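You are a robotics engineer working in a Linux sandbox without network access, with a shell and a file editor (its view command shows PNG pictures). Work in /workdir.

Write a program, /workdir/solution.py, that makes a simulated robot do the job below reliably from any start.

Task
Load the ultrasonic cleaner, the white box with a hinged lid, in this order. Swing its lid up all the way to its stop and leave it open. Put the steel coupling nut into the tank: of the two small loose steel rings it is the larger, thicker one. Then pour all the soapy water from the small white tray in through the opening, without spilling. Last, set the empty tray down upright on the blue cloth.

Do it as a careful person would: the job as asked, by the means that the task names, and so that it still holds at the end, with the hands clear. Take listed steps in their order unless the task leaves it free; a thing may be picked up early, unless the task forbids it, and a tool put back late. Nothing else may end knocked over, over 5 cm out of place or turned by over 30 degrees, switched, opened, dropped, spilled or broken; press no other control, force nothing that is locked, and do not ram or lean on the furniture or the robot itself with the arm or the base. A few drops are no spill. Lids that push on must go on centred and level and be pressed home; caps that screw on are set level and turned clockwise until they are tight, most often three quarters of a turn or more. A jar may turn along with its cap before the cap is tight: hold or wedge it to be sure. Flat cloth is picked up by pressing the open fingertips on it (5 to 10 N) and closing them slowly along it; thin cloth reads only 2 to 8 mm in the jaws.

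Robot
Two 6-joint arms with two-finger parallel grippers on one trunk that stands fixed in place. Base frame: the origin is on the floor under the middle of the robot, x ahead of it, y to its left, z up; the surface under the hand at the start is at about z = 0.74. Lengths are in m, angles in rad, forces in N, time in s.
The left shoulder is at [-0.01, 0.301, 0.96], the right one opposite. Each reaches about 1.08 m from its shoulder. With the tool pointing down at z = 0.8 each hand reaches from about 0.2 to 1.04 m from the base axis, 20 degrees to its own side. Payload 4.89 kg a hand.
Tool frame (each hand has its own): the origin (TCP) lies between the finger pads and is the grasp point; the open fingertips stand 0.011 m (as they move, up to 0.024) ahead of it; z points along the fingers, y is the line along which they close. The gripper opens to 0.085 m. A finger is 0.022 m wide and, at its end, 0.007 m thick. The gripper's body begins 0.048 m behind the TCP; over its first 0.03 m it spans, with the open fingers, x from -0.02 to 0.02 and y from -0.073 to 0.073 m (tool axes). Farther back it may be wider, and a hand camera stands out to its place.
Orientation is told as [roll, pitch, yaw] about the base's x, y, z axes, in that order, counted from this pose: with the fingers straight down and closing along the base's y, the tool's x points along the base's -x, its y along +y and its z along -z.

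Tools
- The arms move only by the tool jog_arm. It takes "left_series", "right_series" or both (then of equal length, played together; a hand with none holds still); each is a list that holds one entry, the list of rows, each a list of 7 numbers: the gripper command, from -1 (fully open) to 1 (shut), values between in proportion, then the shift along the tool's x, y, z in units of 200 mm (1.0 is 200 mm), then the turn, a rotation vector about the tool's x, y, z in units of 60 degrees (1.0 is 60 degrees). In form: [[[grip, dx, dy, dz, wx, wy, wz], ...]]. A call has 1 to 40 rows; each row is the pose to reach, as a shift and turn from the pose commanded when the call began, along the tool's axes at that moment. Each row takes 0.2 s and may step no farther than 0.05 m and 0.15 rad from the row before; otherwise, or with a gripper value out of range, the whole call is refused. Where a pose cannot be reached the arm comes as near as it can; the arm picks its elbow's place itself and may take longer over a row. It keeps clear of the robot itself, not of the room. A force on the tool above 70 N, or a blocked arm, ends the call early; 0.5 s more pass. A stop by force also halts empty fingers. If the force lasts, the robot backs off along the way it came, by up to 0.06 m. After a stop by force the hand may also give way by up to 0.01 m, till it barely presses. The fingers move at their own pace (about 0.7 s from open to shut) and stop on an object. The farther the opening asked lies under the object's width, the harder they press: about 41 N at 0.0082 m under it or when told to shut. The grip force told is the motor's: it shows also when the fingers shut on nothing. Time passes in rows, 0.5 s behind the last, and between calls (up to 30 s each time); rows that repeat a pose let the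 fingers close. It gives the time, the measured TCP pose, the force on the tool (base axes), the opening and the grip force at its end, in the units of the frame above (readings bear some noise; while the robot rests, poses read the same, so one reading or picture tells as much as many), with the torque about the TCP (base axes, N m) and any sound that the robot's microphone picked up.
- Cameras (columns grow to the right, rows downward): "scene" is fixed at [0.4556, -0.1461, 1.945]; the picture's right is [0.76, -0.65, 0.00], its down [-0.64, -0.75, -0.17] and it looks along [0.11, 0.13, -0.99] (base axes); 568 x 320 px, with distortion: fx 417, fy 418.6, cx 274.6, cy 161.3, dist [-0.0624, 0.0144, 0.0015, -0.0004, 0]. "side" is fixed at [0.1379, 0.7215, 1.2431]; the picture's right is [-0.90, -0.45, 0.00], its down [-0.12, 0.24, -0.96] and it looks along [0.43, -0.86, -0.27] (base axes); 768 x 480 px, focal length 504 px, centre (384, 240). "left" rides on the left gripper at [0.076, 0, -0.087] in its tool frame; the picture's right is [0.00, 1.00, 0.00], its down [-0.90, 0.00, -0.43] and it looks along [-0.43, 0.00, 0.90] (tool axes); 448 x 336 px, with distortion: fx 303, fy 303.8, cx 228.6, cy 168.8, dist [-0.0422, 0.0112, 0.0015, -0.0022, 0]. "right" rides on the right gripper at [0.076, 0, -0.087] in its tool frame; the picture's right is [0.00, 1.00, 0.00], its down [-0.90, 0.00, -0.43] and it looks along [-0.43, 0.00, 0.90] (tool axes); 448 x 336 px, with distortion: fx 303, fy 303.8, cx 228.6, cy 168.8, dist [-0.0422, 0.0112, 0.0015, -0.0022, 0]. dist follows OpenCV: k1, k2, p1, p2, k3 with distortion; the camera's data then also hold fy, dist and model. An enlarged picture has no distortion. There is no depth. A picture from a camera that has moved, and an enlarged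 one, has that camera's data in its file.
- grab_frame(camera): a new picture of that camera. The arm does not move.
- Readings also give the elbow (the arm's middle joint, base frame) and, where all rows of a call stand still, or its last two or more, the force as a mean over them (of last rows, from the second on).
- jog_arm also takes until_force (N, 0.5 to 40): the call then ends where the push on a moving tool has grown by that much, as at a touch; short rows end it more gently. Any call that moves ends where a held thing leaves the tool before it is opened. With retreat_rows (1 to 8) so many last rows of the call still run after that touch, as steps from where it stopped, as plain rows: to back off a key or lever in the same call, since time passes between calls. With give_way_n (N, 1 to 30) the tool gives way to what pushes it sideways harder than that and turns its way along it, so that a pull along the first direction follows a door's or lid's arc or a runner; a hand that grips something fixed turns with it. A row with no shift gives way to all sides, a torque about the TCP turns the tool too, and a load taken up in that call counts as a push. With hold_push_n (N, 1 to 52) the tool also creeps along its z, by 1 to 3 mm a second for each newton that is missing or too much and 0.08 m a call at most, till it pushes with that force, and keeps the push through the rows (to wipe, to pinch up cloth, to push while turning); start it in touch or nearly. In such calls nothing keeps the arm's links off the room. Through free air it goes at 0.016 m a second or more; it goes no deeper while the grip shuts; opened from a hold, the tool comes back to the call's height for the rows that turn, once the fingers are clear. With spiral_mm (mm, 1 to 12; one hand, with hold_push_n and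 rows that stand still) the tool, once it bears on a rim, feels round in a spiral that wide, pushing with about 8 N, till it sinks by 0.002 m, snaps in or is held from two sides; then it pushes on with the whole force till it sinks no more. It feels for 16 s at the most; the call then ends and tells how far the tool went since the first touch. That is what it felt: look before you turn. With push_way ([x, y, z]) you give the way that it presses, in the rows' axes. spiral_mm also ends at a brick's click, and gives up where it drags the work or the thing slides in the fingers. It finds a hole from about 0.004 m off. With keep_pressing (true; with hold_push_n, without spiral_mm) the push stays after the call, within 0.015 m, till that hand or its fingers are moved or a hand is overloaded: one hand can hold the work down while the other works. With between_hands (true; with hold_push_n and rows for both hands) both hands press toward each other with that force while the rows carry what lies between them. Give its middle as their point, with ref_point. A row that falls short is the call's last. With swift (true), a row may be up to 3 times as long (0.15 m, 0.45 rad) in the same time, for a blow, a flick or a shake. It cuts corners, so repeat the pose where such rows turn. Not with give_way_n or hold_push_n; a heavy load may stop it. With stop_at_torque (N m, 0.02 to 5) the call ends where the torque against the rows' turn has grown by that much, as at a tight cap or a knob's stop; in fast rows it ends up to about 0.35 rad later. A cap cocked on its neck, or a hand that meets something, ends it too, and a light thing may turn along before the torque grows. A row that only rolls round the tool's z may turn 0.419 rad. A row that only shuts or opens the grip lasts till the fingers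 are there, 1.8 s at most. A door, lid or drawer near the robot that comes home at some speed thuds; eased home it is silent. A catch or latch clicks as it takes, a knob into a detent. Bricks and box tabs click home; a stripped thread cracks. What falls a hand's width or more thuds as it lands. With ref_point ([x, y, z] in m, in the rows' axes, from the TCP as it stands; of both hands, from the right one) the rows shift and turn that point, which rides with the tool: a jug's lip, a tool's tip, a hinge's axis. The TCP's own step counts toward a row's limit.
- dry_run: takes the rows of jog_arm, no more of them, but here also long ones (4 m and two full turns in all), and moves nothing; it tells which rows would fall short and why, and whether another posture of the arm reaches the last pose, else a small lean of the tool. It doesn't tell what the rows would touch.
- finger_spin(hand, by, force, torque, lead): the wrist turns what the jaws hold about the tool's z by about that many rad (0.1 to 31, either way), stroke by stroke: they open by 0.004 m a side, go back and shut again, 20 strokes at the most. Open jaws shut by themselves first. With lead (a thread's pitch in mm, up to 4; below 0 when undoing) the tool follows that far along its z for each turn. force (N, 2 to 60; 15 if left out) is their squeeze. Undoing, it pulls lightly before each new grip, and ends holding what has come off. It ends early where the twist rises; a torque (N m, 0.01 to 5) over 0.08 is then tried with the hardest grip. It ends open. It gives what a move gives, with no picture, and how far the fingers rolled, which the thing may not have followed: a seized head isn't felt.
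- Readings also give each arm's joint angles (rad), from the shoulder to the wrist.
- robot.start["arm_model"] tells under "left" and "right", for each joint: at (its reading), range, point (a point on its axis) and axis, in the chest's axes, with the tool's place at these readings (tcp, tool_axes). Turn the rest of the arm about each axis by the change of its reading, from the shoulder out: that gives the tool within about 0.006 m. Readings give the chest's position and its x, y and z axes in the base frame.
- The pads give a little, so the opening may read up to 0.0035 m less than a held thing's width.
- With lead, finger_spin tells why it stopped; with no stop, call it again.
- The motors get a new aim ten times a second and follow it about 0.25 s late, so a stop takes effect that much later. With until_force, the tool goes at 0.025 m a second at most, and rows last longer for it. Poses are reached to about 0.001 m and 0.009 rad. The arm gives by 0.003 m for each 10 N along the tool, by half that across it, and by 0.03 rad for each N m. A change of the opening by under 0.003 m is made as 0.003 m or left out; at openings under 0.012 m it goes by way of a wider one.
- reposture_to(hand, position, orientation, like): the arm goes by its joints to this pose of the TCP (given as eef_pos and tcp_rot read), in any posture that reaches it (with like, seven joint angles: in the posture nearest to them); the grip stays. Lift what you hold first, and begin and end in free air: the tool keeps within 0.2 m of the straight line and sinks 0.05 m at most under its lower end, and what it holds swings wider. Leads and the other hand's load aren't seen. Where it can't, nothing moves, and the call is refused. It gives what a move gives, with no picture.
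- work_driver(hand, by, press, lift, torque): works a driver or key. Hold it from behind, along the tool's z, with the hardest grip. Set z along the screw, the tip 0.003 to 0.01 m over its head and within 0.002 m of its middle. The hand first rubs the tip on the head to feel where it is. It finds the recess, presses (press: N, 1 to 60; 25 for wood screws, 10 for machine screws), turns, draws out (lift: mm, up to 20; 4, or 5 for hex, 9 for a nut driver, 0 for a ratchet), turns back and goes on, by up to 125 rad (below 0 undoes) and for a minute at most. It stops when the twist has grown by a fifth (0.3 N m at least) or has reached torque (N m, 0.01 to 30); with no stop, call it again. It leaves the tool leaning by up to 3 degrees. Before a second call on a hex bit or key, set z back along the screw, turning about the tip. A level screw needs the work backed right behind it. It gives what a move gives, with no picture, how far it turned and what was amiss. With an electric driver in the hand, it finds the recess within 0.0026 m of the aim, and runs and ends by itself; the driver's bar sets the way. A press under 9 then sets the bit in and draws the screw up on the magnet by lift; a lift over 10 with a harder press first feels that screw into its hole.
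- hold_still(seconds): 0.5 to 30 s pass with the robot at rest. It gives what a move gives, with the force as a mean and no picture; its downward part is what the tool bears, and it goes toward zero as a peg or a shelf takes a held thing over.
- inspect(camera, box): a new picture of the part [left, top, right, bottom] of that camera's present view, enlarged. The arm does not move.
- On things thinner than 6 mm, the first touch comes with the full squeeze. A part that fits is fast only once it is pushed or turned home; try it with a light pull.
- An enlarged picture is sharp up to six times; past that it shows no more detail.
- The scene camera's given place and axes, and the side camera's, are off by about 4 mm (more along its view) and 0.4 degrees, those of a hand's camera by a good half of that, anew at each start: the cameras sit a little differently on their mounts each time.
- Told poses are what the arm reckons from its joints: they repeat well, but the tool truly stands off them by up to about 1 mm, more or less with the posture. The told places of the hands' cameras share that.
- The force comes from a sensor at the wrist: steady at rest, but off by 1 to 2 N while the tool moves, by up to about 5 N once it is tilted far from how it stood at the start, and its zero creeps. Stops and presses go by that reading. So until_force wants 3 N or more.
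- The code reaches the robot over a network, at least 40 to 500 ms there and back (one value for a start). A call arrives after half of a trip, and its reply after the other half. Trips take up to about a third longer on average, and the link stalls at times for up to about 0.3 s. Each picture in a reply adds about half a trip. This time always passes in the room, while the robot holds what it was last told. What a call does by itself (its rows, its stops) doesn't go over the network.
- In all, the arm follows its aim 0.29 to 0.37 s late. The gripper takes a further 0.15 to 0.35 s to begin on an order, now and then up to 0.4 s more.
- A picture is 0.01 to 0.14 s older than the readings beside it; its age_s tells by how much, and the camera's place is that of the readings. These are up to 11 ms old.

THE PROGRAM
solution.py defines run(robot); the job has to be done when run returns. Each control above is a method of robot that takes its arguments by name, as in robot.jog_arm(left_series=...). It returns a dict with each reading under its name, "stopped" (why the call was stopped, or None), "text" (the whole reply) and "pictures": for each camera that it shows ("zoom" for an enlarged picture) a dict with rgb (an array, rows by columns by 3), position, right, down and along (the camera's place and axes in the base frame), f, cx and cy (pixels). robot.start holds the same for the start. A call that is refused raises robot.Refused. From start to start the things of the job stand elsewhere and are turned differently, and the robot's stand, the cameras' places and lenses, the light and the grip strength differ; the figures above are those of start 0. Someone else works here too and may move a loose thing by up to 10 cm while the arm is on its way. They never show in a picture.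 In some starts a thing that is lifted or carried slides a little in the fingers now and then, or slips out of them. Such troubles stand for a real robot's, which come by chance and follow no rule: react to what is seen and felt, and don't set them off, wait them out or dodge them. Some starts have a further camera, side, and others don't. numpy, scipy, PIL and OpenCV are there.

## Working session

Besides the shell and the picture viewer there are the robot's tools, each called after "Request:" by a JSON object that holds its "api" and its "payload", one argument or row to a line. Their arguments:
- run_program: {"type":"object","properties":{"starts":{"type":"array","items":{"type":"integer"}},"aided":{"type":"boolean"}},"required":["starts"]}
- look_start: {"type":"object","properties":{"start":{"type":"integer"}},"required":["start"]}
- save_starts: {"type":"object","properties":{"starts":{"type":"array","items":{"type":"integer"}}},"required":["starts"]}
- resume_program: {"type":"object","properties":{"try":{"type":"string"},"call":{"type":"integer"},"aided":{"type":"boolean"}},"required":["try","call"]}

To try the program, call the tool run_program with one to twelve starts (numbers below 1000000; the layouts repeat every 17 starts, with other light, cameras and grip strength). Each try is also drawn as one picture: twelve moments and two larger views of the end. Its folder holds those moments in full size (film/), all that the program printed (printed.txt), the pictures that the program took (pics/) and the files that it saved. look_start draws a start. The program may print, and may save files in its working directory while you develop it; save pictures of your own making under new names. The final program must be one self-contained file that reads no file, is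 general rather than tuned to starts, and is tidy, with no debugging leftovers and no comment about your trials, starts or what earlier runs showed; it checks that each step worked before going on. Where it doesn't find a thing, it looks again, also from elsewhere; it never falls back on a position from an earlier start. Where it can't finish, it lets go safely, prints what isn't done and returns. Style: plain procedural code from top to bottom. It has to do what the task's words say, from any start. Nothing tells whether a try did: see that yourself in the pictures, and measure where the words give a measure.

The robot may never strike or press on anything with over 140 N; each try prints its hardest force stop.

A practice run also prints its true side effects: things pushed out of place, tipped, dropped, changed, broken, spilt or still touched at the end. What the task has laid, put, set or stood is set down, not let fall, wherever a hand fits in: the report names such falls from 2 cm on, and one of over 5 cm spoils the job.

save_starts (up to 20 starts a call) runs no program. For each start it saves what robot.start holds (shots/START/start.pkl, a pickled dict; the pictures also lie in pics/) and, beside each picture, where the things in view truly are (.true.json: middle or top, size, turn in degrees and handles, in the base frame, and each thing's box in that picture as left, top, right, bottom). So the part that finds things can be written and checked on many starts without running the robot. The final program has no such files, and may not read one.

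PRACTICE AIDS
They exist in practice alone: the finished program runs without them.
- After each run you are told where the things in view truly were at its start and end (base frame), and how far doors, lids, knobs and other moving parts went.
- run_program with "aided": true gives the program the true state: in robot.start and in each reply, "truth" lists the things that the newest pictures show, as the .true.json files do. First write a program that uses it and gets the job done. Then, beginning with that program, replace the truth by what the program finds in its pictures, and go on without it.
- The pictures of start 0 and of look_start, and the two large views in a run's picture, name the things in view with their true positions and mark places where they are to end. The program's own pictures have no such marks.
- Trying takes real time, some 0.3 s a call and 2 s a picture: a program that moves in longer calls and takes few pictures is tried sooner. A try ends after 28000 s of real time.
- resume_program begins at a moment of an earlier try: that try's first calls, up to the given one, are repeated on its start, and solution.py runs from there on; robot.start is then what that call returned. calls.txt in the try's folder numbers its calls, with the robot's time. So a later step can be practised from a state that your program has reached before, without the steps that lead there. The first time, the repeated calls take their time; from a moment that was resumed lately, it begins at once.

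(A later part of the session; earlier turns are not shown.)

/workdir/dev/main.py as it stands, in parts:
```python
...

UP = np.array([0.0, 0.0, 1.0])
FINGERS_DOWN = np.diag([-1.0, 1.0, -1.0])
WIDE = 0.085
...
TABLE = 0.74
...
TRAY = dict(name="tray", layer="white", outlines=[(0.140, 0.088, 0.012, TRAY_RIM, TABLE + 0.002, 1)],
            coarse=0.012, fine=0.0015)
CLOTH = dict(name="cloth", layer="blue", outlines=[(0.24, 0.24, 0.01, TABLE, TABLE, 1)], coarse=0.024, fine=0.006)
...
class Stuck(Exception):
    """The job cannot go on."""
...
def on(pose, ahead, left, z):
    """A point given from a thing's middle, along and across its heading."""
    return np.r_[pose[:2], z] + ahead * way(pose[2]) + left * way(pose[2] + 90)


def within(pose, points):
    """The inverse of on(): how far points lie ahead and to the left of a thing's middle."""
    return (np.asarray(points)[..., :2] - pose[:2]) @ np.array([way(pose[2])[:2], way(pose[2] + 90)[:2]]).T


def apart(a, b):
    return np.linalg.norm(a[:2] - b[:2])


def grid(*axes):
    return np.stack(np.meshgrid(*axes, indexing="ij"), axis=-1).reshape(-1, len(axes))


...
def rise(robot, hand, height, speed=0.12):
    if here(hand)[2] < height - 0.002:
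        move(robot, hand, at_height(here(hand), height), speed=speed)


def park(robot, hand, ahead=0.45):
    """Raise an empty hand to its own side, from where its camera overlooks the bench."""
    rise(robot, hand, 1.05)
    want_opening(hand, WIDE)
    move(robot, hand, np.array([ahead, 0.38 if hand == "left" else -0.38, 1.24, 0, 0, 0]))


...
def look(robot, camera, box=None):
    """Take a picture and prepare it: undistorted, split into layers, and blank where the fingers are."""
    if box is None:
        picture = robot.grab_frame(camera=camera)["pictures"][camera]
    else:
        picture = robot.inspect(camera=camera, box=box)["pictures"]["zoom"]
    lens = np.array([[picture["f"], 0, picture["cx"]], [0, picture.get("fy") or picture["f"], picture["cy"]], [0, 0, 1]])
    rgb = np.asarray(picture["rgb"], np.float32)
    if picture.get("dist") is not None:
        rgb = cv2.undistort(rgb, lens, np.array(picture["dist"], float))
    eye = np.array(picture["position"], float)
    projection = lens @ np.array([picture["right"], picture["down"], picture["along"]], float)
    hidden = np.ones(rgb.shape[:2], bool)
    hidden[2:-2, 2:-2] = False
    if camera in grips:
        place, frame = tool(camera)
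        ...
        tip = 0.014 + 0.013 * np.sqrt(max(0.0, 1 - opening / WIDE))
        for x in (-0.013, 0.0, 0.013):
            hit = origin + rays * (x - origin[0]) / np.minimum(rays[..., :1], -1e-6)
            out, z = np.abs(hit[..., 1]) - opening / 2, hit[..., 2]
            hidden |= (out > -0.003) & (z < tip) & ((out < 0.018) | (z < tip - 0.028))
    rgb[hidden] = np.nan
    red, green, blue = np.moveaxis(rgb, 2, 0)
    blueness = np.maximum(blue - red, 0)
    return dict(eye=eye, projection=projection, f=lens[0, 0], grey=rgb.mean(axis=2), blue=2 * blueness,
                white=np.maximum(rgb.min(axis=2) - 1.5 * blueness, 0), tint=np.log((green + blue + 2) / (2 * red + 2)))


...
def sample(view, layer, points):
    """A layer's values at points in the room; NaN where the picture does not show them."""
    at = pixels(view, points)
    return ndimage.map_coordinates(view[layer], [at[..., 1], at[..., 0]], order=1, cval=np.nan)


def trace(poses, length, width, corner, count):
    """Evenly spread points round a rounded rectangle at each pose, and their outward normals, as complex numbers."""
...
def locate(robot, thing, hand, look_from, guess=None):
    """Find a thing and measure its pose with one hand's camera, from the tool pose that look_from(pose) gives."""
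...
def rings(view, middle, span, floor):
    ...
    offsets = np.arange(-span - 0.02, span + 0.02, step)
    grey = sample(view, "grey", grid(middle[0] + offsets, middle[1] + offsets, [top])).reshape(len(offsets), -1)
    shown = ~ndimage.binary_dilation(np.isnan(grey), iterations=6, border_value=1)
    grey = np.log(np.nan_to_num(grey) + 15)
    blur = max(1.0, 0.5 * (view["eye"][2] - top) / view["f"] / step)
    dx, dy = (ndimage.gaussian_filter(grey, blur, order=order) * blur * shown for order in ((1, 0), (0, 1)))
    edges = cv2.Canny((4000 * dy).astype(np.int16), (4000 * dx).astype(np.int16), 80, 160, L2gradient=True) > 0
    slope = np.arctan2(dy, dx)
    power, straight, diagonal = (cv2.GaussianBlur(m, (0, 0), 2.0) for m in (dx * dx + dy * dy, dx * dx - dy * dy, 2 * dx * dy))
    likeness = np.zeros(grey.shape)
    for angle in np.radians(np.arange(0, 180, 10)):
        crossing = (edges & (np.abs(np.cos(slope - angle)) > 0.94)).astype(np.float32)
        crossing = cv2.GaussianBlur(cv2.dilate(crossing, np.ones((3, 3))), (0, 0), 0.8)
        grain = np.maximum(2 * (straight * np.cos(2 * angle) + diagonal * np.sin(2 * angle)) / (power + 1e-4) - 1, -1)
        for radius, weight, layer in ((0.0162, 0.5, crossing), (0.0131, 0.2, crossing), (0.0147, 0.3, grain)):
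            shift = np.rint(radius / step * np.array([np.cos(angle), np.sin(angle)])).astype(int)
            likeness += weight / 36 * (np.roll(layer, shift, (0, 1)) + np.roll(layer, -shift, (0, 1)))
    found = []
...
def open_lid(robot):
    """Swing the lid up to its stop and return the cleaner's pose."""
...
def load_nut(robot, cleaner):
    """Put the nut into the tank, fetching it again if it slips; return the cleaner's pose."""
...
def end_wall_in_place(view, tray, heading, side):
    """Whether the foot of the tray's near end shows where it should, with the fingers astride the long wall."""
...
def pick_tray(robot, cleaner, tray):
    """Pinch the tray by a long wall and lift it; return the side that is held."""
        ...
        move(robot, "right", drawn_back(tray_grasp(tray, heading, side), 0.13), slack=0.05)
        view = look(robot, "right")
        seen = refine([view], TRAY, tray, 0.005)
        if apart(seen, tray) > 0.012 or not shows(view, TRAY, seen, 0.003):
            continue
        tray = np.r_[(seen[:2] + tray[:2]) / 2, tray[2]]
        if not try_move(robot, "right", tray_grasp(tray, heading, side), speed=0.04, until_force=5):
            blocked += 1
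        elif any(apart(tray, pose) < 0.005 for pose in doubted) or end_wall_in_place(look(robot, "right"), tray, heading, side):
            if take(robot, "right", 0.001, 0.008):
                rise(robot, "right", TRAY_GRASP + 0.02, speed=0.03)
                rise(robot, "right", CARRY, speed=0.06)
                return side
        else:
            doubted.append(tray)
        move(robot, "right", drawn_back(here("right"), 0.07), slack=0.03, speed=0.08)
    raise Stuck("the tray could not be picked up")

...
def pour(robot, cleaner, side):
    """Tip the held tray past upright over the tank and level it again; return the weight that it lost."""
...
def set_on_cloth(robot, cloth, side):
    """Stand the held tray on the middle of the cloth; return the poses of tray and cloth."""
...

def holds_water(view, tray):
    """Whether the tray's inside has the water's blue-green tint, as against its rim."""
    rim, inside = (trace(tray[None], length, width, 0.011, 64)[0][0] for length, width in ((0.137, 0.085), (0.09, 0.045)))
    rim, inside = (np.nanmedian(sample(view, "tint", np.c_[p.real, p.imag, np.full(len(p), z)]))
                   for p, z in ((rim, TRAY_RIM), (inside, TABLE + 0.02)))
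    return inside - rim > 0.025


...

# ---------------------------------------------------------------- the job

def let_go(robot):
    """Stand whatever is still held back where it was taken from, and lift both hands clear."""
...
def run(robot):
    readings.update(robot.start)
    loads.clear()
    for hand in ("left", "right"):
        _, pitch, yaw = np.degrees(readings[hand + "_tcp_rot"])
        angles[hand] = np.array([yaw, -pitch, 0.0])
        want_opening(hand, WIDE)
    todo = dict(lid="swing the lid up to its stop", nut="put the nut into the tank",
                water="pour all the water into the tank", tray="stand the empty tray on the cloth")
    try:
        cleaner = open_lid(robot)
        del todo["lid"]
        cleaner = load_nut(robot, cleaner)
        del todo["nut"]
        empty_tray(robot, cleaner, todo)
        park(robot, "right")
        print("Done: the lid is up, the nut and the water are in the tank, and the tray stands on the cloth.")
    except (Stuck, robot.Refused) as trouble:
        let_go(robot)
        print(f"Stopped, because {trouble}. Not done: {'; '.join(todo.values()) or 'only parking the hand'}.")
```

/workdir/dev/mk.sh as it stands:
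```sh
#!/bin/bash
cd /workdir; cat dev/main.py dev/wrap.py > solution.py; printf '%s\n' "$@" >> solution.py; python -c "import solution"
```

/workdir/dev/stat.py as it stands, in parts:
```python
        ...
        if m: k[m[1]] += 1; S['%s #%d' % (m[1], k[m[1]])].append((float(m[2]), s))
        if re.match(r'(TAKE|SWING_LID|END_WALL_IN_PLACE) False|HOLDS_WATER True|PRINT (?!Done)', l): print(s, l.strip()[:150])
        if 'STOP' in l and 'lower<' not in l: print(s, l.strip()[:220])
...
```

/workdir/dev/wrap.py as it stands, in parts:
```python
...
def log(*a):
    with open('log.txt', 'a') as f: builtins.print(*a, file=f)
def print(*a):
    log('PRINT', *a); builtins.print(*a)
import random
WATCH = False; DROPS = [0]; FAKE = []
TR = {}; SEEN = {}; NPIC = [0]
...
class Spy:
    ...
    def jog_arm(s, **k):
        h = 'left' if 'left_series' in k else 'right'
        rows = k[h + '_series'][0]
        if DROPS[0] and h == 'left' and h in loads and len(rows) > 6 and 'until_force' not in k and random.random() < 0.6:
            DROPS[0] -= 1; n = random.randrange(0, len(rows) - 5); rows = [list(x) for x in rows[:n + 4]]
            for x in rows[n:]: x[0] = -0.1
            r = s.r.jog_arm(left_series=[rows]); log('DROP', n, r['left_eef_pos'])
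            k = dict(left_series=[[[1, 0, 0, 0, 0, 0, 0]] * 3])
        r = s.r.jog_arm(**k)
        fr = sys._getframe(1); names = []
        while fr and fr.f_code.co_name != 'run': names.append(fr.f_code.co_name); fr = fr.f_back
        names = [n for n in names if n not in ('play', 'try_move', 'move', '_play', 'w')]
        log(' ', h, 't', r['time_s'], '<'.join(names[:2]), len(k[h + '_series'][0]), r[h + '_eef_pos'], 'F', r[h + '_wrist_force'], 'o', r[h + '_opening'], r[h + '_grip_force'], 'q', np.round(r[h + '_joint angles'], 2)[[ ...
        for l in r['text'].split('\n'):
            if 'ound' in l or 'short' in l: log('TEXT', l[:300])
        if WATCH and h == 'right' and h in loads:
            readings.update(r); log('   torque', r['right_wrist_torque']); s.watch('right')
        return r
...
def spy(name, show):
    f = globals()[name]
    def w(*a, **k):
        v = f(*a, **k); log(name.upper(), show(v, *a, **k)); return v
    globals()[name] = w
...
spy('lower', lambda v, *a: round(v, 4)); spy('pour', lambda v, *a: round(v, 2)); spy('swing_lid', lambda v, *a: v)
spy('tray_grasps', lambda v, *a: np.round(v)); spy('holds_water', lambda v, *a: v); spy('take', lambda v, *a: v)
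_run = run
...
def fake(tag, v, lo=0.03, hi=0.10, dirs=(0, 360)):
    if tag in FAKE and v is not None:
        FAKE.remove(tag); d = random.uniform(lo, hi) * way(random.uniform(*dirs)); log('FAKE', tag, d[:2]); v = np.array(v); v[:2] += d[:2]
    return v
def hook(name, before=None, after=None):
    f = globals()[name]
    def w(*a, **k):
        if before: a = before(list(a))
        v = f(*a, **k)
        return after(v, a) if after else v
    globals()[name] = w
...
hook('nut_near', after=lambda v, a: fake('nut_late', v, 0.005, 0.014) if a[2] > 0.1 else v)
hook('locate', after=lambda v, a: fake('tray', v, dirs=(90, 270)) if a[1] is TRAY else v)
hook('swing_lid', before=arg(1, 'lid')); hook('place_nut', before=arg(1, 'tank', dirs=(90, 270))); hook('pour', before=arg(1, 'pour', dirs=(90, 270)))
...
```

```bash
cd /workdir && python - <<'EOF'
s = open('dev/main.py').read()
def rep(a, b):
    global s
    assert s.count(a) == 1, (s.count(a), a)
    s = s.replace(a, b)
a = s.index("def holds_water("); b = s.index("# ---------------------------------------------------------------- the job")
s = s[:a] + '''def inside_tint(robot, tray):
    """How blue-green the tray's floor looks to the right camera; the water adds about 0.05."""
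    points = trace(tray[None], 0.09, 0.045, 0.011, 64)[0][0]
    points = np.c_[points.real, points.imag, np.full(len(points), TABLE + 0.02)]
    return np.nanmedian(sample(look(robot, "right"), "tint", points))


def empty_tray(robot, cleaner, done):
    """Pour the tray out and stand it on the cloth, fetching it again if it slips or a check fails."""
    cloth = locate(robot, CLOTH, "left", beside_cloth)
    tray = locate(robot, TRAY, "right", over_tray)
    tint_when_full = inside_tint(robot, tray)
    for _ in range(5):
        try:
            side = pick_tray(robot, cleaner, tray)
            if "water" not in done and pour(robot, cleaner, side) > 0.4:
                done.add("water")
            cloth = locate(robot, CLOTH, "left", beside_cloth, cloth)
            tray, cloth = set_on_cloth(robot, cloth, side)
        except Slipped:
            print("The tray slipped out of the fingers; looking for it.")
            rise(robot, "right", 1.05)
            tray = None
            continue
        tray = locate(robot, TRAY, "right", over_tray, tray)
        if inside_tint(robot, tray) > tint_when_full - 0.025:
            done.discard("water")
            continue
        done.add("water")
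        corners = [on(tray, ahead, left, TABLE) for ahead in (-0.07, 0.07) for left in (-0.044, 0.044)]
        if np.abs(within(cloth, corners)).max() < 0.115:
            return
    raise Stuck("the tray would not be emptied and stood on the cloth")


''' + s[b:]
a = s.index("    todo = dict(lid=")
s = s[:a] + '''    done = set()
    try:
        cleaner = open_lid(robot)
        done.add("lid")
        cleaner = load_nut(robot, cleaner)
        done.add("nut")
        empty_tray(robot, cleaner, done)
        done.add("tray")
        park(robot, "right")
        print("Done: the lid is up, the nut and the water are in the tank, and the tray stands on the cloth.")
    except (Stuck, robot.Refused) as trouble:
        let_go(robot)
        left_over = "; ".join(words for step, words in STEPS.items() if step not in done)
        print(f"Stopped, because {trouble}. Not done: {left_over or 'only parking the hand'}.")
'''
rep('''UP = np.array([0.0, 0.0, 1.0])
''', '''STEPS = dict(lid="swing the lid up to its stop", nut="put the nut into the tank",
             water="pour all the water into the tank", tray="stand the empty tray on the cloth")

UP = np.array([0.0, 0.0, 1.0])
''')
rep('''def grid(*axes):
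    return np.stack(np.meshgrid(*axes, indexing="ij"), axis=-1).reshape(-1, len(axes))''', '''def grid(*ranges):
    return np.stack(np.meshgrid(*ranges, indexing="ij"), axis=-1).reshape(-1, len(ranges))''')
rep('''    return dict(eye=eye, projection=projection, f=lens[0, 0], grey=rgb.mean(axis=2), blue=2 * blueness,
                white=np.maximum(rgb.min(axis=2) - 1.5 * blueness, 0), tint=np.log((green + blue + 2) / (2 * red + 2)))''',
'''    tint = np.where(rgb.max(axis=2) < 253, np.log((green + blue + 2) / (2 * red + 2)), np.nan)
    return dict(eye=eye, projection=projection, f=lens[0, 0], grey=rgb.mean(axis=2), blue=2 * blueness,
                white=np.maximum(rgb.min(axis=2) - 1.5 * blueness, 0), tint=tint)''')
rep('''    lens = np.array([[picture["f"], 0, picture["cx"]], [0, picture.get("fy") or picture["f"], picture["cy"]], [0, 0, 1]])
''', '''    fx, fy = picture["f"], picture.get("fy") or picture["f"]
    lens = np.array([[fx, 0, picture["cx"]], [0, fy, picture["cy"]], [0, 0, 1]])
''')
rep("f=lens[0, 0]", "f=fx")
rep('''    power, straight, diagonal = (cv2.GaussianBlur(m, (0, 0), 2.0) for m in (dx * dx + dy * dy, dx * dx - dy * dy, 2 * dx * dy))
''', '''    power, straight, diagonal = (cv2.GaussianBlur(product, (0, 0), 2.0)
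                                 for product in (dx * dx + dy * dy, dx * dx - dy * dy, 2 * dx * dy))
''')
rep('''        elif any(apart(tray, pose) < 0.005 for pose in doubted) or end_wall_in_place(look(robot, "right"), tray, heading, side):
''', '''        elif (any(apart(tray, pose) < 0.005 for pose in doubted)
              or end_wall_in_place(look(robot, "right"), tray, heading, side)):
''')
open('dev/main.py', 'w').write(s)
w = open('dev/wrap.py').read()
w = w.replace("spy('holds_water', lambda v, *a: v)", "spy('inside_tint', lambda v, *a: round(float(v), 3))")
w = w.replace("hook('locate', after=lambda v, a: fake('tray', v, dirs=(90, 270)) if a[1] is TRAY else v)", """def near_tray(v, a):
    if a[1] is TRAY and len(a) > 4:
        if 'near' in FAKE: FAKE.remove('near'); return v + [-0.074, -0.028, 0]
        return fake('tray', v, dirs=(90, 270))
    return v
hook('locate', after=near_tray)""")
w = w.replace("""        r = s.r.jog_arm(**k)
""", """        who = sys._getframe(1); who = [who := who.f_back for _ in range(6) if who.f_back]; who = [x.f_code.co_name for x in who]
        if TDROP and h == 'right' and h in loads and len(rows) > 9 and TDROP[0][0] in who:
            n = int(TDROP.pop(0)[1] * (len(rows) - 1)); rows = [list(x) for x in rows[:n + 1]] + [list(rows[n])] * 3
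            for x in rows[n:]: x[0] = 0.3
            r = s.r.jog_arm(right_series=[rows[-40:]]); log('DROP', n, r['right_eef_pos'])
            k = dict(right_series=[[[1, 0, 0, 0, 0, 0, 0]] * 3])
        r = s.r.jog_arm(**k)
""").replace("FAKE = []", "FAKE = []; TDROP = []")
open('dev/wrap.py', 'w').write(w)
EOF
awk 'length > 120 {print FILENAME": "FNR": "length}' dev/main.py; python -m pyflakes dev/main.py 2>&1 | head; sed -i 's/HOLDS_WATER True|//' dev/stat.py
dev/mk.sh "FAKE += ['near']; TDROP += [('pick_tray', random.uniform(0.4, 1.0)), ('set_on_cloth', random.uniform(0.3, 1))]"
```

```text
dev/main.py: 607: 121
python3.13: No module named pyflakes
```

Request:
{"api": "run_program", "payload": {
  "starts": [1,3,9],
  "aided": true
}}

```text
start 1: the program ran to its end; ended at 306 s after 131 calls; force stops 0; side effects: soap tray was dropped, not set down; picture: runs/019_start1/film.png
truly, at the start (base frame, m): ultrasonic cleaner lid middle [0.762, -0.196, 0.867], turned to -0.0 degrees (shut 0.0, open 100.0); coupling nut middle [0.898, 0.042, 0.748], turned -90.0 degrees; ultrasonic cleaner middle [0.771, -0.194, 0.802], turned -92.0 degrees; soapy water tray middle [0.539, -0.163, 0.761], turned 43.0 degrees; wiping cloth middle [0.417, 0.098, 0.741], its own corners [[0.295, 0.224, 0.741], [0.29, -0.015, 0.741], [0.531, -0.022, 0.741], [0.536, 0.217, 0.741]], 100% lying open
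truly, at the end (base frame, m): ultrasonic cleaner lid middle [0.895, -0.199, 0.981], turned to 100.0 degrees (shut 0.0, open 100.0); coupling nut middle [0.78, -0.209, 0.789], turned -107.0 degrees; ultrasonic cleaner middle [0.771, -0.194, 0.802], turned -92.0 degrees; soapy water tray middle [0.414, 0.095, 0.762], turned 60.0 degrees; wiping cloth middle [0.417, 0.098, 0.741], its own corners [[0.294, 0.224, 0.741], [0.29, -0.015, 0.741], [0.532, -0.022, 0.741], [0.536, 0.216, 0.741]], 100% lying open
truly, parts that move: ultrasonic cleaner lid turns from 0 (shut) to 100 (open) degrees: -0 at the start, -0 to 100 on the way, 100 at the end; front organiser lid turns from 0 (shut) to 100 (open) degrees: -0 at the start, -0 to -0 on the way, -0 at the end; lower rod holder bolt turns from 0 (shut) to 360 (open) degrees: 0 at the start, 0 to 0 on the way, 0 at the end; lower rod holder slides from 0 (shut) to 170 (open) mm: 0 at the start, 0 to 0 on the way, 0 at the end; ultrasonic cleaner start key slides from 0 (shut) to 2 (open) mm: -0 at the start, -0 to -0 on the way, -0 at the end; dewar bail turns from -152 (shut) to 152 (open) degrees: 150.3 at the start, 150.3 to 150.3 on the way, 150.3 at the end; second organiser lid turns from 0 (shut) to 100 (open) degrees: -0 at the start, -0 to -0 on the way, -0 at the end; third organiser lid turns from 0 (shut) to 100 (open) degrees: -0 at the start, -0 to -0 on the way, -0 at the end
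The tray slipped out of the fingers; looking for it.
The tray slipped out of the fingers; looking for it.
Done: the lid is up, the nut and the water are in the tank, and the tray stands on the cloth.

start 3: the program ran to its end; ended at 372 s after 155 calls; force stops 0; side effects: none; picture: runs/019_start3/film.png
truly, at the start (base frame, m): ultrasonic cleaner lid middle [0.812, -0.196, 0.867], turned to -0.0 degrees (shut 0.0, open 100.0); coupling nut middle [0.948, 0.042, 0.748], turned -90.0 degrees; ultrasonic cleaner middle [0.821, -0.194, 0.802], turned -92.0 degrees; soapy water tray middle [0.591, -0.139, 0.761], turned -100.0 degrees; wiping cloth middle [0.467, 0.098, 0.741], its own corners [[0.345, 0.224, 0.741], [0.34, -0.015, 0.741], [0.581, -0.022, 0.741], [0.586, 0.217, 0.741]], 100% lying open
truly, at the end (base frame, m): ultrasonic cleaner lid middle [0.945, -0.199, 0.981], turned to 100.0 degrees (shut 0.0, open 100.0); coupling nut middle [0.831, -0.208, 0.789], turned -106.0 degrees; ultrasonic cleaner middle [0.821, -0.194, 0.802], turned -92.0 degrees; soapy water tray middle [0.467, 0.092, 0.762], turned -120.0 degrees; wiping cloth middle [0.467, 0.098, 0.741], its own corners [[0.345, 0.224, 0.741], [0.34, -0.015, 0.741], [0.581, -0.022, 0.741], [0.586, 0.217, 0.741]], 100% lying open
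truly, parts that move: ultrasonic cleaner lid turns from 0 (shut) to 100 (open) degrees: -0 at the start, -0 to 100 on the way, 100 at the end; lower rod holder bolt turns from 0 (shut) to 360 (open) degrees: 0 at the start, 0 to 0 on the way, 0 at the end; lower rod holder slides from 0 (shut) to 170 (open) mm: 0 at the start, 0 to 0 on the way, 0 at the end; ultrasonic cleaner start key slides from 0 (shut) to 2 (open) mm: -0 at the start, -0 to -0 on the way, -0 at the end; upper rod holder bolt turns from 0 (shut) to 360 (open) degrees: 0 at the start, 0 to 0 on the way, 0 at the end; dewar bail turns from -152 (shut) to 152 (open) degrees: 150.3 at the start, 150.3 to 150.3 on the way, 150.3 at the end; front organiser lid turns from 0 (shut) to 100 (open) degrees: -0 at the start, -0 to -0 on the way, -0 at the end; second organiser lid turns from 0 (shut) to 100 (open) degrees: -0 at the start, -0 to -0 on the way, -0 at the end
The tray slipped out of the fingers; looking for it.
The tray slipped out of the fingers; looking for it.
Done: the lid is up, the nut and the water are in the tank, and the tray stands on the cloth.

start 9: the program ran to its end; ended at 308 s after 132 calls; force stops 0; side effects: soap tray was dropped, not set down; picture: runs/019_start9/film.png
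truly, at the start (base frame, m): ultrasonic cleaner lid middle [0.762, -0.196, 0.867], turned to -0.0 degrees (shut 0.0, open 100.0); coupling nut middle [0.898, 0.042, 0.748], turned -90.0 degrees; ultrasonic cleaner middle [0.771, -0.194, 0.802], turned -92.0 degrees; soapy water tray middle [0.549, -0.213, 0.761], turned 150.0 degrees; wiping cloth middle [0.417, 0.098, 0.741], its own corners [[0.295, 0.224, 0.741], [0.29, -0.015, 0.741], [0.531, -0.022, 0.741], [0.536, 0.217, 0.741]], 100% lying open
truly, at the end (base frame, m): ultrasonic cleaner lid middle [0.895, -0.199, 0.981], turned to 100.0 degrees (shut 0.0, open 100.0); coupling nut middle [0.778, -0.208, 0.789], turned -93.0 degrees; ultrasonic cleaner middle [0.771, -0.194, 0.802], turned -92.0 degrees; soapy water tray middle [0.417, 0.1, 0.762], turned 170.0 degrees; wiping cloth middle [0.417, 0.098, 0.741], its own corners [[0.294, 0.224, 0.741], [0.29, -0.015, 0.741], [0.531, -0.022, 0.741], [0.536, 0.217, 0.741]], 100% lying open
truly, parts that move: ultrasonic cleaner lid turns from 0 (shut) to 100 (open) degrees: -0 at the start, -0 to 100 on the way, 100 at the end; front organiser lid turns from 0 (shut) to 100 (open) degrees: -0 at the start, -0 to -0 on the way, -0 at the end; lower rod holder bolt turns from 0 (shut) to 360 (open) degrees: 0 at the start, 0 to 0 on the way, 0 at the end; lower rod holder slides from 0 (shut) to 170 (open) mm: 0 at the start, 0 to 0 on the way, 0 at the end; ultrasonic cleaner start key slides from 0 (shut) to 2 (open) mm: -0 at the start, -0 to -0 on the way, -0 at the end; upper rod holder bolt turns from 0 (shut) to 360 (open) degrees: 0 at the start, 0 to 0 on the way, 0 at the end; dewar bail turns from -152 (shut) to 152 (open) degrees: 150.3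 at the start, 150.3 to 150.3 on the way, 150.3 at the end; second organiser lid turns from 0 (shut) to 100 (open) degrees: -0 at the start, -0 to -0 on the way, -0 at the end
The tray slipped out of the fingers; looking for it.
The tray slipped out of the fingers; looking for it.
Done: the lid is up, the nut and the water are in the tank, and the tray stands on the cloth.
```

```bash
cd /workdir; wc dev/main.py; cat dev/mk.sh; sed -n 1,260p dev/main.py
```

```text
  767  4385 34966 dev/main.py
#!/bin/bash
cd /workdir; cat dev/main.py dev/wrap.py > solution.py; printf '%s\n' "$@" >> solution.py; python -c "import solution"
"""Load the ultrasonic cleaner: lid up, coupling nut in, soapy water in, empty tray onto the cloth.

Lengths are in metres and angles in degrees. A thing's pose is (x, y, heading). A tool pose is
(x, y, z, heading, tilt, spin): the fingers tilted from straight down toward the heading, then spun about
themselves. The right hand works the lid and the tray, the left hand the nut.
"""
import cv2
import numpy as np
from scipy import ndimage
from scipy.spatial.transform import Rotation

STEPS = dict(lid="swing the lid up to its stop", nut="put the nut into the tank",
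             water="pour all the water into the tank", tray="stand the empty tray on the cloth")

UP = np.array([0.0, 0.0, 1.0])
FINGERS_DOWN = np.diag([-1.0, 1.0, -1.0])
WIDE = 0.085
CAMERAS = ("scene", "left", "right")
HAND_CAMERA = np.array([0.076, 0.0, -0.087])
CLEAR_SIGHT = np.array([-0.251, 0.0, 0.968])   # a ray of the hand's camera that passes well ahead of the fingers
FINGERTIP = np.array([-0.011, 0.0, 0.024])     # the corner of the fingertips that is farthest from the camera
LEFT_SHOULDER = np.array([-0.01, 0.301])
HAND_CORNERS = np.array([(x, side * y, z) for side in (-1, 1) for xs, y, z in (
    ((-0.011, 0.011), 0.040, 0.024), ((-0.02, 0.02), 0.070, -0.065), ((-0.055, 0.099), 0.030, -0.080),
    ((-0.055, 0.099), 0.030, -0.125), ((-0.05, 0.05), 0.050, -0.200)) for x in xs])

TABLE = 0.74
CLEANER_TOP = TABLE + 0.125
TANK_FLOOR = TABLE + 0.0415
TRAY_RIM = TABLE + 0.042
TRAY_WALL = 0.0425         # from the tray's middle to the middle of a long wall
NUT_HEIGHT = 0.015
TRAY_GRASP = TABLE + 0.035
CARRY = CLEANER_TOP + 0.068
TRAY_TILT = 35

# An outline is (length, width, corner radius, top, foot, +1 if the inside is the brighter side, else -1).
BODY = (0.248, 0.195, 0.026, CLEANER_TOP - 0.003, TABLE + 0.025, 1)
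MOUTH = (0.194, 0.148, 0.020, CLEANER_TOP, CLEANER_TOP, -1)
CLEANER = dict(name="cleaner", layer="white", outlines=[BODY], coarse=0.018, fine=0.0015)
OPEN_CLEANER = dict(CLEANER, name="open cleaner", outlines=[BODY, MOUTH], coarse=0.012)
TANK = dict(CLEANER, name="tank", outlines=[MOUTH])
TRAY = dict(name="tray", layer="white", outlines=[(0.140, 0.088, 0.012, TRAY_RIM, TABLE + 0.002, 1)],
            coarse=0.012, fine=0.0015)
CLOTH = dict(name="cloth", layer="blue", outlines=[(0.24, 0.24, 0.01, TABLE, TABLE, 1)], coarse=0.024, fine=0.006)

readings = {}   # the robot's latest reply
grips = {}      # hand -> gripper command
angles = {}     # hand -> heading, tilt and spin of its tool
loads = {}      # hand -> the width of what it carries and the tool pose at which it took it


class Stuck(Exception):
    """The job cannot go on."""


class Slipped(Exception):
    """What a hand carried has left its fingers."""


# ---------------------------------------------------------------- geometry

def way(heading):
    return np.array([np.cos(np.radians(heading)), np.sin(np.radians(heading)), 0.0])


def axes(heading, tilt, spin):
    tilted = Rotation.from_euler("ZY", [heading, -tilt], degrees=True).as_matrix()
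    return tilted @ FINGERS_DOWN @ Rotation.from_euler("Z", spin, degrees=True).as_matrix()


def drawn_back(pose, distance):
    return np.r_[pose[:3] - distance * axes(*pose[3:])[:, 2], pose[3:]]


def at_height(pose, z):
    return np.r_[pose[:2], z, pose[3:]]


def on(pose, ahead, left, z):
    """A point given from a thing's middle, along and across its heading."""
    return np.r_[pose[:2], z] + ahead * way(pose[2]) + left * way(pose[2] + 90)


def within(pose, points):
    """The inverse of on(): how far points lie ahead and to the left of a thing's middle."""
    return (np.asarray(points)[..., :2] - pose[:2]) @ np.array([way(pose[2])[:2], way(pose[2] + 90)[:2]]).T


def apart(a, b):
    return np.linalg.norm(a[:2] - b[:2])


def grid(*ranges):
    return np.stack(np.meshgrid(*ranges, indexing="ij"), axis=-1).reshape(-1, len(ranges))


def clearance(cleaner, pose):
    """How far the hand stays from the cleaner and its raised lid on its way in to this tool pose."""
    corners = HAND_CORNERS @ axes(*pose[3:]).T
    points = np.vstack([drawn_back(pose, back)[:3] + corners for back in (0.0, 0.05, 0.10, 0.15)])
    points = np.c_[within(cleaner, points), points[:, 2] - TABLE]
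    boxes = (((0, 0, 0), (0.125, 0.103, 0.125)), ((0.127, 0, 0), (0.027, 0.082, 0.372)))
    return min((np.abs(points - middle) - half).max(axis=1).min() for middle, half in boxes)


def viewpoint(point, distance, heading, tilt, spin=0):
    """The tool pose from which the hand's camera has a clear sight of a point."""
    return np.r_[point - axes(heading, tilt, spin) @ (distance * CLEAR_SIGHT + HAND_CAMERA), heading, tilt, spin]


# ---------------------------------------------------------------- moving

def need(worked, trouble):
    if not worked:
        raise Stuck(trouble)


def tool(hand):
    """The measured position and axes of a hand's tool."""
    turn = Rotation.from_euler("xyz", readings[hand + "_tcp_rot"]).as_matrix()
    return np.array(readings[hand + "_eef_pos"]), turn @ FINGERS_DOWN


def here(hand):
    return np.r_[readings[hand + "_eef_pos"], angles[hand]]


def force(hand):
    return np.array(readings[hand + "_wrist_force"])


def step_to(hand, pose):
    """The shift and the turn (rad) from a hand's tool to a pose, in the tool's axes."""
    place, frame = tool(hand)
    return frame.T @ (pose[:3] - place), Rotation.from_matrix(frame.T @ axes(*pose[3:])).as_rotvec()


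def miss(hand, pose):
    shift, turn = step_to(hand, pose)
    return np.linalg.norm(shift) + 0.1 * np.linalg.norm(turn)


def play(robot, hand, poses, **options):
    """Go through the tool poses, one a row, and tell whether the last one was reached."""
    steps = [step_to(hand, pose) for pose in poses]
    rows = [np.r_[grips[hand], shift / 0.2, turn / np.radians(60)].tolist() for shift, turn in steps]
    readings.update(robot.jog_arm(**{hand + "_series": [rows]}, **options))
    arrived = not readings["stopped"] and miss(hand, poses[-1]) < 0.008
    angles[hand] = (poses[-1] if arrived else min(poses, key=lambda pose: miss(hand, pose)))[3:]
    if hand in loads and readings[hand + "_opening"] < loads[hand]["width"] / 2:
        del loads[hand]
        raise Slipped
    return arrived


def try_move(robot, hand, pose, speed=0.2, turning=40, rest=0, **options):
    """Ease along a straight line to a tool pose and tell whether it was reached."""
    start = here(hand)
    change = pose - start
    seconds = np.pi / 2 * max(np.linalg.norm(change[:3]) / speed, np.abs(change[3:]).sum() / turning)
    count = max(1, int(np.ceil(seconds / 0.2)))
    if count + rest > 40:
        return (try_move(robot, hand, start + change / 2, speed, turning, **options)
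                and try_move(robot, hand, pose, speed, turning, rest, **options))
    shares = (1 - np.cos(np.pi * np.arange(1, count + 1) / count)) / 2
    return play(robot, hand, [start + share * change for share in shares] + [pose] * rest, **options)


def move(robot, hand, pose, slack=0.008, **pace):
    """Move through free air to within some slack of a tool pose; a second go makes up for a row that fell short."""
    for _ in range(2):
        try_move(robot, hand, pose, **pace)
        need(not readings["stopped"], f"the {hand} hand met something on its way")
        if miss(hand, pose) < slack:
            return
    raise Stuck(f"the {hand} hand cannot reach where it has to go")


def rise(robot, hand, height, speed=0.12):
    if here(hand)[2] < height - 0.002:
        move(robot, hand, at_height(here(hand), height), speed=speed)


def park(robot, hand, ahead=0.45):
    """Raise an empty hand to its own side, from where its camera overlooks the bench."""
    rise(robot, hand, 1.05)
    want_opening(hand, WIDE)
    move(robot, hand, np.array([ahead, 0.38 if hand == "left" else -0.38, 1.24, 0, 0, 0]))


def want_opening(hand, opening):
    """Have the fingers go to this opening along with the next move."""
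    grips[hand] = float(np.clip(1 - 2 * opening / WIDE, -1, 1))


def release(robot, hand, opening):
    loads.pop(hand, None)
    want_opening(hand, opening)
    play(robot, hand, [here(hand)])


def take(robot, hand, thinnest, thickest):
    """Shut the fingers and tell whether they hold something of the right width; if not, open them as before."""
    before = readings[hand + "_opening"]
    want_opening(hand, 0.0)
    play(robot, hand, [here(hand)] * 3)
    width = readings[hand + "_opening"]
    if thinnest < width < thickest:
        loads[hand] = dict(width=width, pose=here(hand))
    else:
        release(robot, hand, before)
    return hand in loads


def lower(robot, hand, pose):
    """Sink slowly until the load touches down, at about this pose; return how far above it that was."""
    heights = np.arange(here(hand)[2], pose[2] - 0.009, -0.002)[1:]
    for first in range(0, len(heights), 40):
        if not play(robot, hand, [at_height(pose, z) for z in heights[first:first + 40]], until_force=4):
            break
    return here(hand)[2] - pose[2]


# ---------------------------------------------------------------- seeing

def look(robot, camera, box=None):
    """Take a picture and prepare it: undistorted, split into layers, and blank where the fingers are."""
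    if box is None:
        picture = robot.grab_frame(camera=camera)["pictures"][camera]
    else:
        picture = robot.inspect(camera=camera, box=box)["pictures"]["zoom"]
    fx, fy = picture["f"], picture.get("fy") or picture["f"]
    lens = np.array([[fx, 0, picture["cx"]], [0, fy, picture["cy"]], [0, 0, 1]])
    rgb = np.asarray(picture["rgb"], np.float32)
    if picture.get("dist") is not None:
        rgb = cv2.undistort(rgb, lens, np.array(picture["dist"], float))
    eye = np.array(picture["position"], float)
    projection = lens @ np.array([picture["right"], picture["down"], picture["along"]], float)
    hidden = np.ones(rgb.shape[:2], bool)
    hidden[2:-2, 2:-2] = False
    if camera in grips:
        place, frame = tool(camera)
        opening = readings[camera + "_opening"]
        rows, columns = np.indices(hidden.shape)
        rays = np.dstack([columns, rows, np.ones(hidden.shape)]) @ np.linalg.inv(projection).T @ frame
        origin = frame.T @ (eye - place)
        tip = 0.014 + 0.013 * np.sqrt(max(0.0, 1 - opening / WIDE))
        for x in (-0.013, 0.0, 0.013):
            hit = origin + rays * (x - origin[0]) / np.minimum(rays[..., :1], -1e-6)
            out, z = np.abs(hit[..., 1]) - opening / 2, hit[..., 2]
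            hidden |= (out > -0.003) & (z < tip) & ((out < 0.018) | (z < tip - 0.028))
    rgb[hidden] = np.nan
    red, green, blue = np.moveaxis(rgb, 2, 0)
    blueness = np.maximum(blue - red, 0)
    tint = np.where(rgb.max(axis=2) < 253, np.log((green + blue + 2) / (2 * red + 2)), np.nan)
    return dict(eye=eye, projection=projection, f=fx, grey=rgb.mean(axis=2), blue=2 * blueness,
                white=np.maximum(rgb.min(axis=2) - 1.5 * blueness, 0), tint=tint)
```

```bash
cd /workdir; sed -n 260,520p dev/main.py
```

```text
def pixels(view, points):
    image = (points - view["eye"]) @ view["projection"].T
    return image[..., :2] / np.maximum(image[..., 2:], 1e-3)


def sample(view, layer, points):
    """A layer's values at points in the room; NaN where the picture does not show them."""
    at = pixels(view, points)
    return ndimage.map_coordinates(view[layer], [at[..., 1], at[..., 0]], order=1, cval=np.nan)


def trace(poses, length, width, corner, count):
    """Evenly spread points round a rounded rectangle at each pose, and their outward normals, as complex numbers."""
    normals = np.exp(2j * np.pi * (np.arange(721) + 0.5) / 720)
    points = (np.sign(normals.real) * (length / 2 - corner) + 1j * np.sign(normals.imag) * (width / 2 - corner)
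              + corner * normals)
    run = np.r_[0, np.cumsum(np.abs(np.diff(points)))]
    stations = (np.arange(count) + 0.5) * run[-1] / count
    turn = np.exp(1j * np.radians(poses[:, 2:]))
    return (poses[:, :1] + 1j * poses[:, 1:2] + turn * np.interp(stations, run, points),
            turn * np.interp(stations, run, normals))


def contrasts(view, thing, poses, band, count=48):
    """For each pose, how strongly the picture changes across the thing's outline, point by point (1 is plainly)."""
    found = []
    for length, width, corner, top, foot, sign in thing["outlines"]:
        points, normals = trace(poses, length, width, corner, count)
        faces_camera = ((complex(*view["eye"][:2]) - points) * normals.conj()).real > 0
        z = np.where(faces_camera, foot, top)
        inside, outside = (sample(view, thing["layer"], np.dstack([p.real, p.imag, z]))
                           for p in (points - band * normals, points + band * normals))
        found.append(np.clip(sign * (inside - outside) / 90, -0.5, 1))
    return np.hstack(found)


def scores(views, thing, poses, band, count=48):
    return sum(np.nan_to_num(contrasts(view, thing, poses, band, count)).mean(axis=1) for view in views)


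def refine(views, thing, pose, band):
    """Settle a rough pose onto the outline in ever finer steps."""
    steps = grid(*[np.arange(-2, 3)] * 3) * [0.5, 0.5, np.degrees(1 / thing["outlines"][0][0])]
    while band > 0.7 * thing["fine"]:
        poses = pose + band * steps
        score = scores(views, thing, poses, band)
        pose = poses[score > score.max() - 0.002].mean(axis=0)
        band *= 0.6
    return np.r_[pose[:2], (pose[2] + 90) % 180 - 90]


def fits(views, thing, middle, span):
    """The best poses of a thing within a span of a place, the best first."""
    step = thing["coarse"]
    offsets = np.arange(-span, span, step)
    poses = grid(middle[0] + offsets, middle[1] + offsets,
                 np.arange(-90, 90, np.degrees(2 * step / thing["outlines"][0][0])))
    score = scores(views, thing, poses, step, count=24)
    best = []
    for _ in range(4):
        pose = poses[score.argmax()]
        score[np.linalg.norm(poses[:, :2] - pose[:2], axis=1) < 0.04] = -np.inf
        best.append(refine(views, thing, pose, step))
    return np.array(best)[np.argsort(-scores(views, thing, np.array(best), step / 2))]


def shows(view, thing, pose, band=0.0, in_view=0.6):
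    """Whether the picture bears out the thing's outline at this pose."""
    contrast = contrasts(view, thing, pose[None], band or 2.5 * thing["fine"])[0]
    seen = contrast[~np.isnan(contrast)]
    return len(seen) >= in_view * len(contrast) and np.mean(seen > 0.15) > 0.65


def rough_poses(robot, thing):
    """Yield likely poses of a thing on the bench, from ever new places of the free hands' cameras."""
    for ahead in (None, 0.45, 0.62, 0.33):
        for hand in grips:
            if ahead and hand not in loads:
                park(robot, hand, ahead)
        views = [look(robot, camera) for camera in CAMERAS]
        for pose in fits(views, thing, (0.62, -0.05), 0.42)[:2]:
            if any(shows(view, thing, pose, thing["coarse"], in_view=0.5) for view in views):
                yield pose


def locate(robot, thing, hand, look_from, guess=None):
    """Find a thing and measure its pose with one hand's camera, from the tool pose that look_from(pose) gives."""
    search = rough_poses(robot, thing)
    while True:
        pose = next(search, None) if guess is None else guess
        need(pose is not None, f"the {thing['name']} was not found")
        guess = None
        for _ in range(3):
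            want_opening(hand, WIDE)
            move(robot, hand, look_from(pose), slack=0.08)
            view = look(robot, hand)
            aimed, pose = pose, fits([view], thing, pose, 0.13)[0]
            if apart(pose, aimed) < 0.025 and shows(view, thing, pose):
                return pose
            if not shows(view, thing, pose, thing["coarse"], in_view=0.3):
                break


def carry_over(robot, hand, thing, pose, hover, **pace):
    """Carry a load to the tool pose hover(pose), following the thing if it has been moved; return the thing's pose."""
    for _ in range(4):
        move(robot, hand, hover(pose), rest=4, **pace)
        seen = fits([look(robot, camera) for camera in CAMERAS], thing, pose, 0.13)[0]
        if apart(seen, pose) < 0.027:
            return pose
        pose = seen
    raise Stuck(f"the {thing['name']} is not where it was seen")


def over_cleaner(cleaner):
    return viewpoint(on(cleaner, -0.06, 0, CLEANER_TOP), 0.34, cleaner[2], -8)


def over_tray(tray):
    return viewpoint(on(tray, 0, 0, TRAY_RIM), 0.38, tray[2], 0)


def beside_cloth(cloth):
    return viewpoint(on(cloth, 0, 0, TABLE), 0.70, -78, 28)


def rings(view, middle, span, floor):
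    """Rings with the rim of the nut that stand at this height near a place, as (likeness, foot point), the best first.

    The ferrule is too small to match: the likeness asks for edges at both radii of the nut's rim and for a
    grain that runs round with it.
    """
    step, top = 0.0006, floor + NUT_HEIGHT
    offsets = np.arange(-span - 0.02, span + 0.02, step)
    grey = sample(view, "grey", grid(middle[0] + offsets, middle[1] + offsets, [top])).reshape(len(offsets), -1)
    shown = ~ndimage.binary_dilation(np.isnan(grey), iterations=6, border_value=1)
    grey = np.log(np.nan_to_num(grey) + 15)
    blur = max(1.0, 0.5 * (view["eye"][2] - top) / view["f"] / step)
    dx, dy = (ndimage.gaussian_filter(grey, blur, order=order) * blur * shown for order in ((1, 0), (0, 1)))
    edges = cv2.Canny((4000 * dy).astype(np.int16), (4000 * dx).astype(np.int16), 80, 160, L2gradient=True) > 0
    slope = np.arctan2(dy, dx)
    power, straight, diagonal = (cv2.GaussianBlur(product, (0, 0), 2.0)
                                 for product in (dx * dx + dy * dy, dx * dx - dy * dy, 2 * dx * dy))
    likeness = np.zeros(grey.shape)
    for angle in np.radians(np.arange(0, 180, 10)):
        crossing = (edges & (np.abs(np.cos(slope - angle)) > 0.94)).astype(np.float32)
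        crossing = cv2.GaussianBlur(cv2.dilate(crossing, np.ones((3, 3))), (0, 0), 0.8)
        grain = np.maximum(2 * (straight * np.cos(2 * angle) + diagonal * np.sin(2 * angle)) / (power + 1e-4) - 1, -1)
        for radius, weight, layer in ((0.0162, 0.5, crossing), (0.0131, 0.2, crossing), (0.0147, 0.3, grain)):
            shift = np.rint(radius / step * np.array([np.cos(angle), np.sin(angle)])).astype(int)
            likeness += weight / 36 * (np.roll(layer, shift, (0, 1)) + np.roll(layer, -shift, (0, 1)))
    found = []
    for _ in range(3):
        i, j = np.unravel_index(likeness.argmax(), likeness.shape)
        found.append((likeness[i, j], np.array([middle[0] + offsets[i], middle[1] + offsets[j], floor])))
        likeness[np.hypot(offsets[:, None] - offsets[i], offsets - offsets[j]) < 0.02] = -1
    return found


def nut_near(view, place, span):
    likeness, nut = rings(view, place, span, place[2])[0]
    return nut if likeness > 0.56 else None


def nut_in_view(robot, place, span):
    """Where the left camera sees the nut at this place's height, each candidate checked in an enlarged picture."""
    view = look(robot, "left")
    for likeness, nut in rings(view, place, span, place[2]):
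        if likeness > 0.28:
            column, row = np.clip(pixels(view, nut + NUT_HEIGHT * UP), (80, 60), (368, 276)).astype(int).tolist()
            nut = nut_near(look(robot, "left", [column - 80, row - 60, column + 80, row + 60]), nut, 0.005)
            if nut is not None:
                return nut
    return None


# ---------------------------------------------------------------- the lid

def under_lid(cleaner, angle, radius, gap=0.002):
    """The tool pose that puts the fingertips a gap under the lid, at a radius from its hinge."""
    ahead, lean = way(cleaner[2]), (cleaner[2], 58, 0)
    sine, cosine = np.sin(np.radians(angle)), np.cos(np.radians(angle))
    tip = (on(cleaner, 0.105, 0, CLEANER_TOP + 0.003) + radius * (sine * UP - cosine * ahead)
           - gap * (sine * ahead + cosine * UP))
    return np.r_[tip - axes(*lean) @ FINGERTIP, lean]


def swing_lid(robot, cleaner):
    """Hook the shut fingers under the lid's tab and swing it up; tell whether its stop was felt."""
    hook = [*np.linspace((0, 0.32, -0.06), (0, 0.265, 0.011), 5), *np.linspace((0, 0.26, 0.011), (0, 0.235, 0.011), 7)]
    lift = [(0, 0.235, 0.006), (1, 0.234, 0.004), (2, 0.233), (4, 0.231), (7, 0.229), (11, 0.227)]
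    swing = [(angle, 0.224) for angle in (*range(16, 92, 5), 94, 96, 96, 96, 96)]
    arc = [under_lid(cleaner, *station) for station in hook + lift + swing]
    want_opening("right", 0.0)
    move(robot, "right", arc[0])
    if not play(robot, "right", arc, until_force=6):
        play(robot, "right", arc[np.argmin([miss("right", pose) for pose in arc])::-1])
        return False
    free, at_stop = force("right"), False
    for angle in np.arange(96.5, 104, 0.5):
        play(robot, "right", [under_lid(cleaner, angle, 0.224)] * 4)
        at_stop = (free - force("right")) @ way(cleaner[2]) > 2.0
        if at_stop:
            break
    move(robot, "right", under_lid(cleaner, 90, 0.224, 0.18))
    return at_stop


def open_lid(robot):
    """Swing the lid up to its stop and return the cleaner's pose."""
    park(robot, "left")
    cleaner = locate(robot, CLEANER, "right", over_cleaner)
    for _ in range(3):
        at_stop = swing_lid(robot, cleaner)
        cleaner = locate(robot, CLEANER, "right", over_cleaner, cleaner)
        view = look(robot, "right")
        if at_stop and shows(view, TANK, cleaner, 0.007):
            park(robot, "right")
            return refine([view], OPEN_CLEANER, cleaner, 0.004)
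    raise Stuck("the lid did not come up to its stop")


# ---------------------------------------------------------------- the nut

def reaching(place, aside):
    """Angles for the left tool at a place: leaning about along the arm, its camera on the far side, looking down."""
    x, y = place[:2] - LEFT_SHOULDER
    return np.degrees(np.arctan2(y, x)) + 11 + aside, np.interp(np.hypot(x, y), (0.97, 1.12), (25, 50)), 180


def find_nut(robot, cleaner, first=None):
    """Search the bench round the cleaner for the nut and return the point that it stands on."""
    spots = [on(cleaner, ahead, left, TABLE) for ahead, left in (
        (0.08, 0.25), (-0.10, 0.25), (0.08, 0.36), (-0.26, 0.05), (-0.26, 0.35), (0.12, 0.21))]
    for spot in spots if first is None else [np.r_[first[:2], TABLE]] + spots:
        rise(robot, "left", 1.0)
        want_opening("left", WIDE)
        if try_move(robot, "left", viewpoint(spot, 0.42, *reaching(spot, 0))):
            nut = nut_in_view(robot, spot, 0.19)
            if nut is not None:
                return nut
    return None


def nut_grasp(nut, aside):
    """The left tool pose with the fingertips astride a standing nut, just clear of what it stands on."""
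    lean = reaching(nut, aside)
    return np.r_[nut + 0.002 * UP - 0.004 * way(lean[0]) - axes(*lean) @ FINGERTIP, lean]


def pick_nut(robot, cleaner, nut):
    """Close in on the nut, checking its place at each halt, and grip it; tell whether it is held."""
    blocked = 0
    for _ in range(6):
        asides = [aside for aside in (0, 30, 60, 90) if clearance(cleaner, nut_grasp(nut, aside)) > 0.001]
        if not asides:
            return False
        aside = asides[blocked % len(asides)]
        want_opening("left", 0.052)
        move(robot, "left", drawn_back(nut_grasp(nut, aside), 0.15))
```

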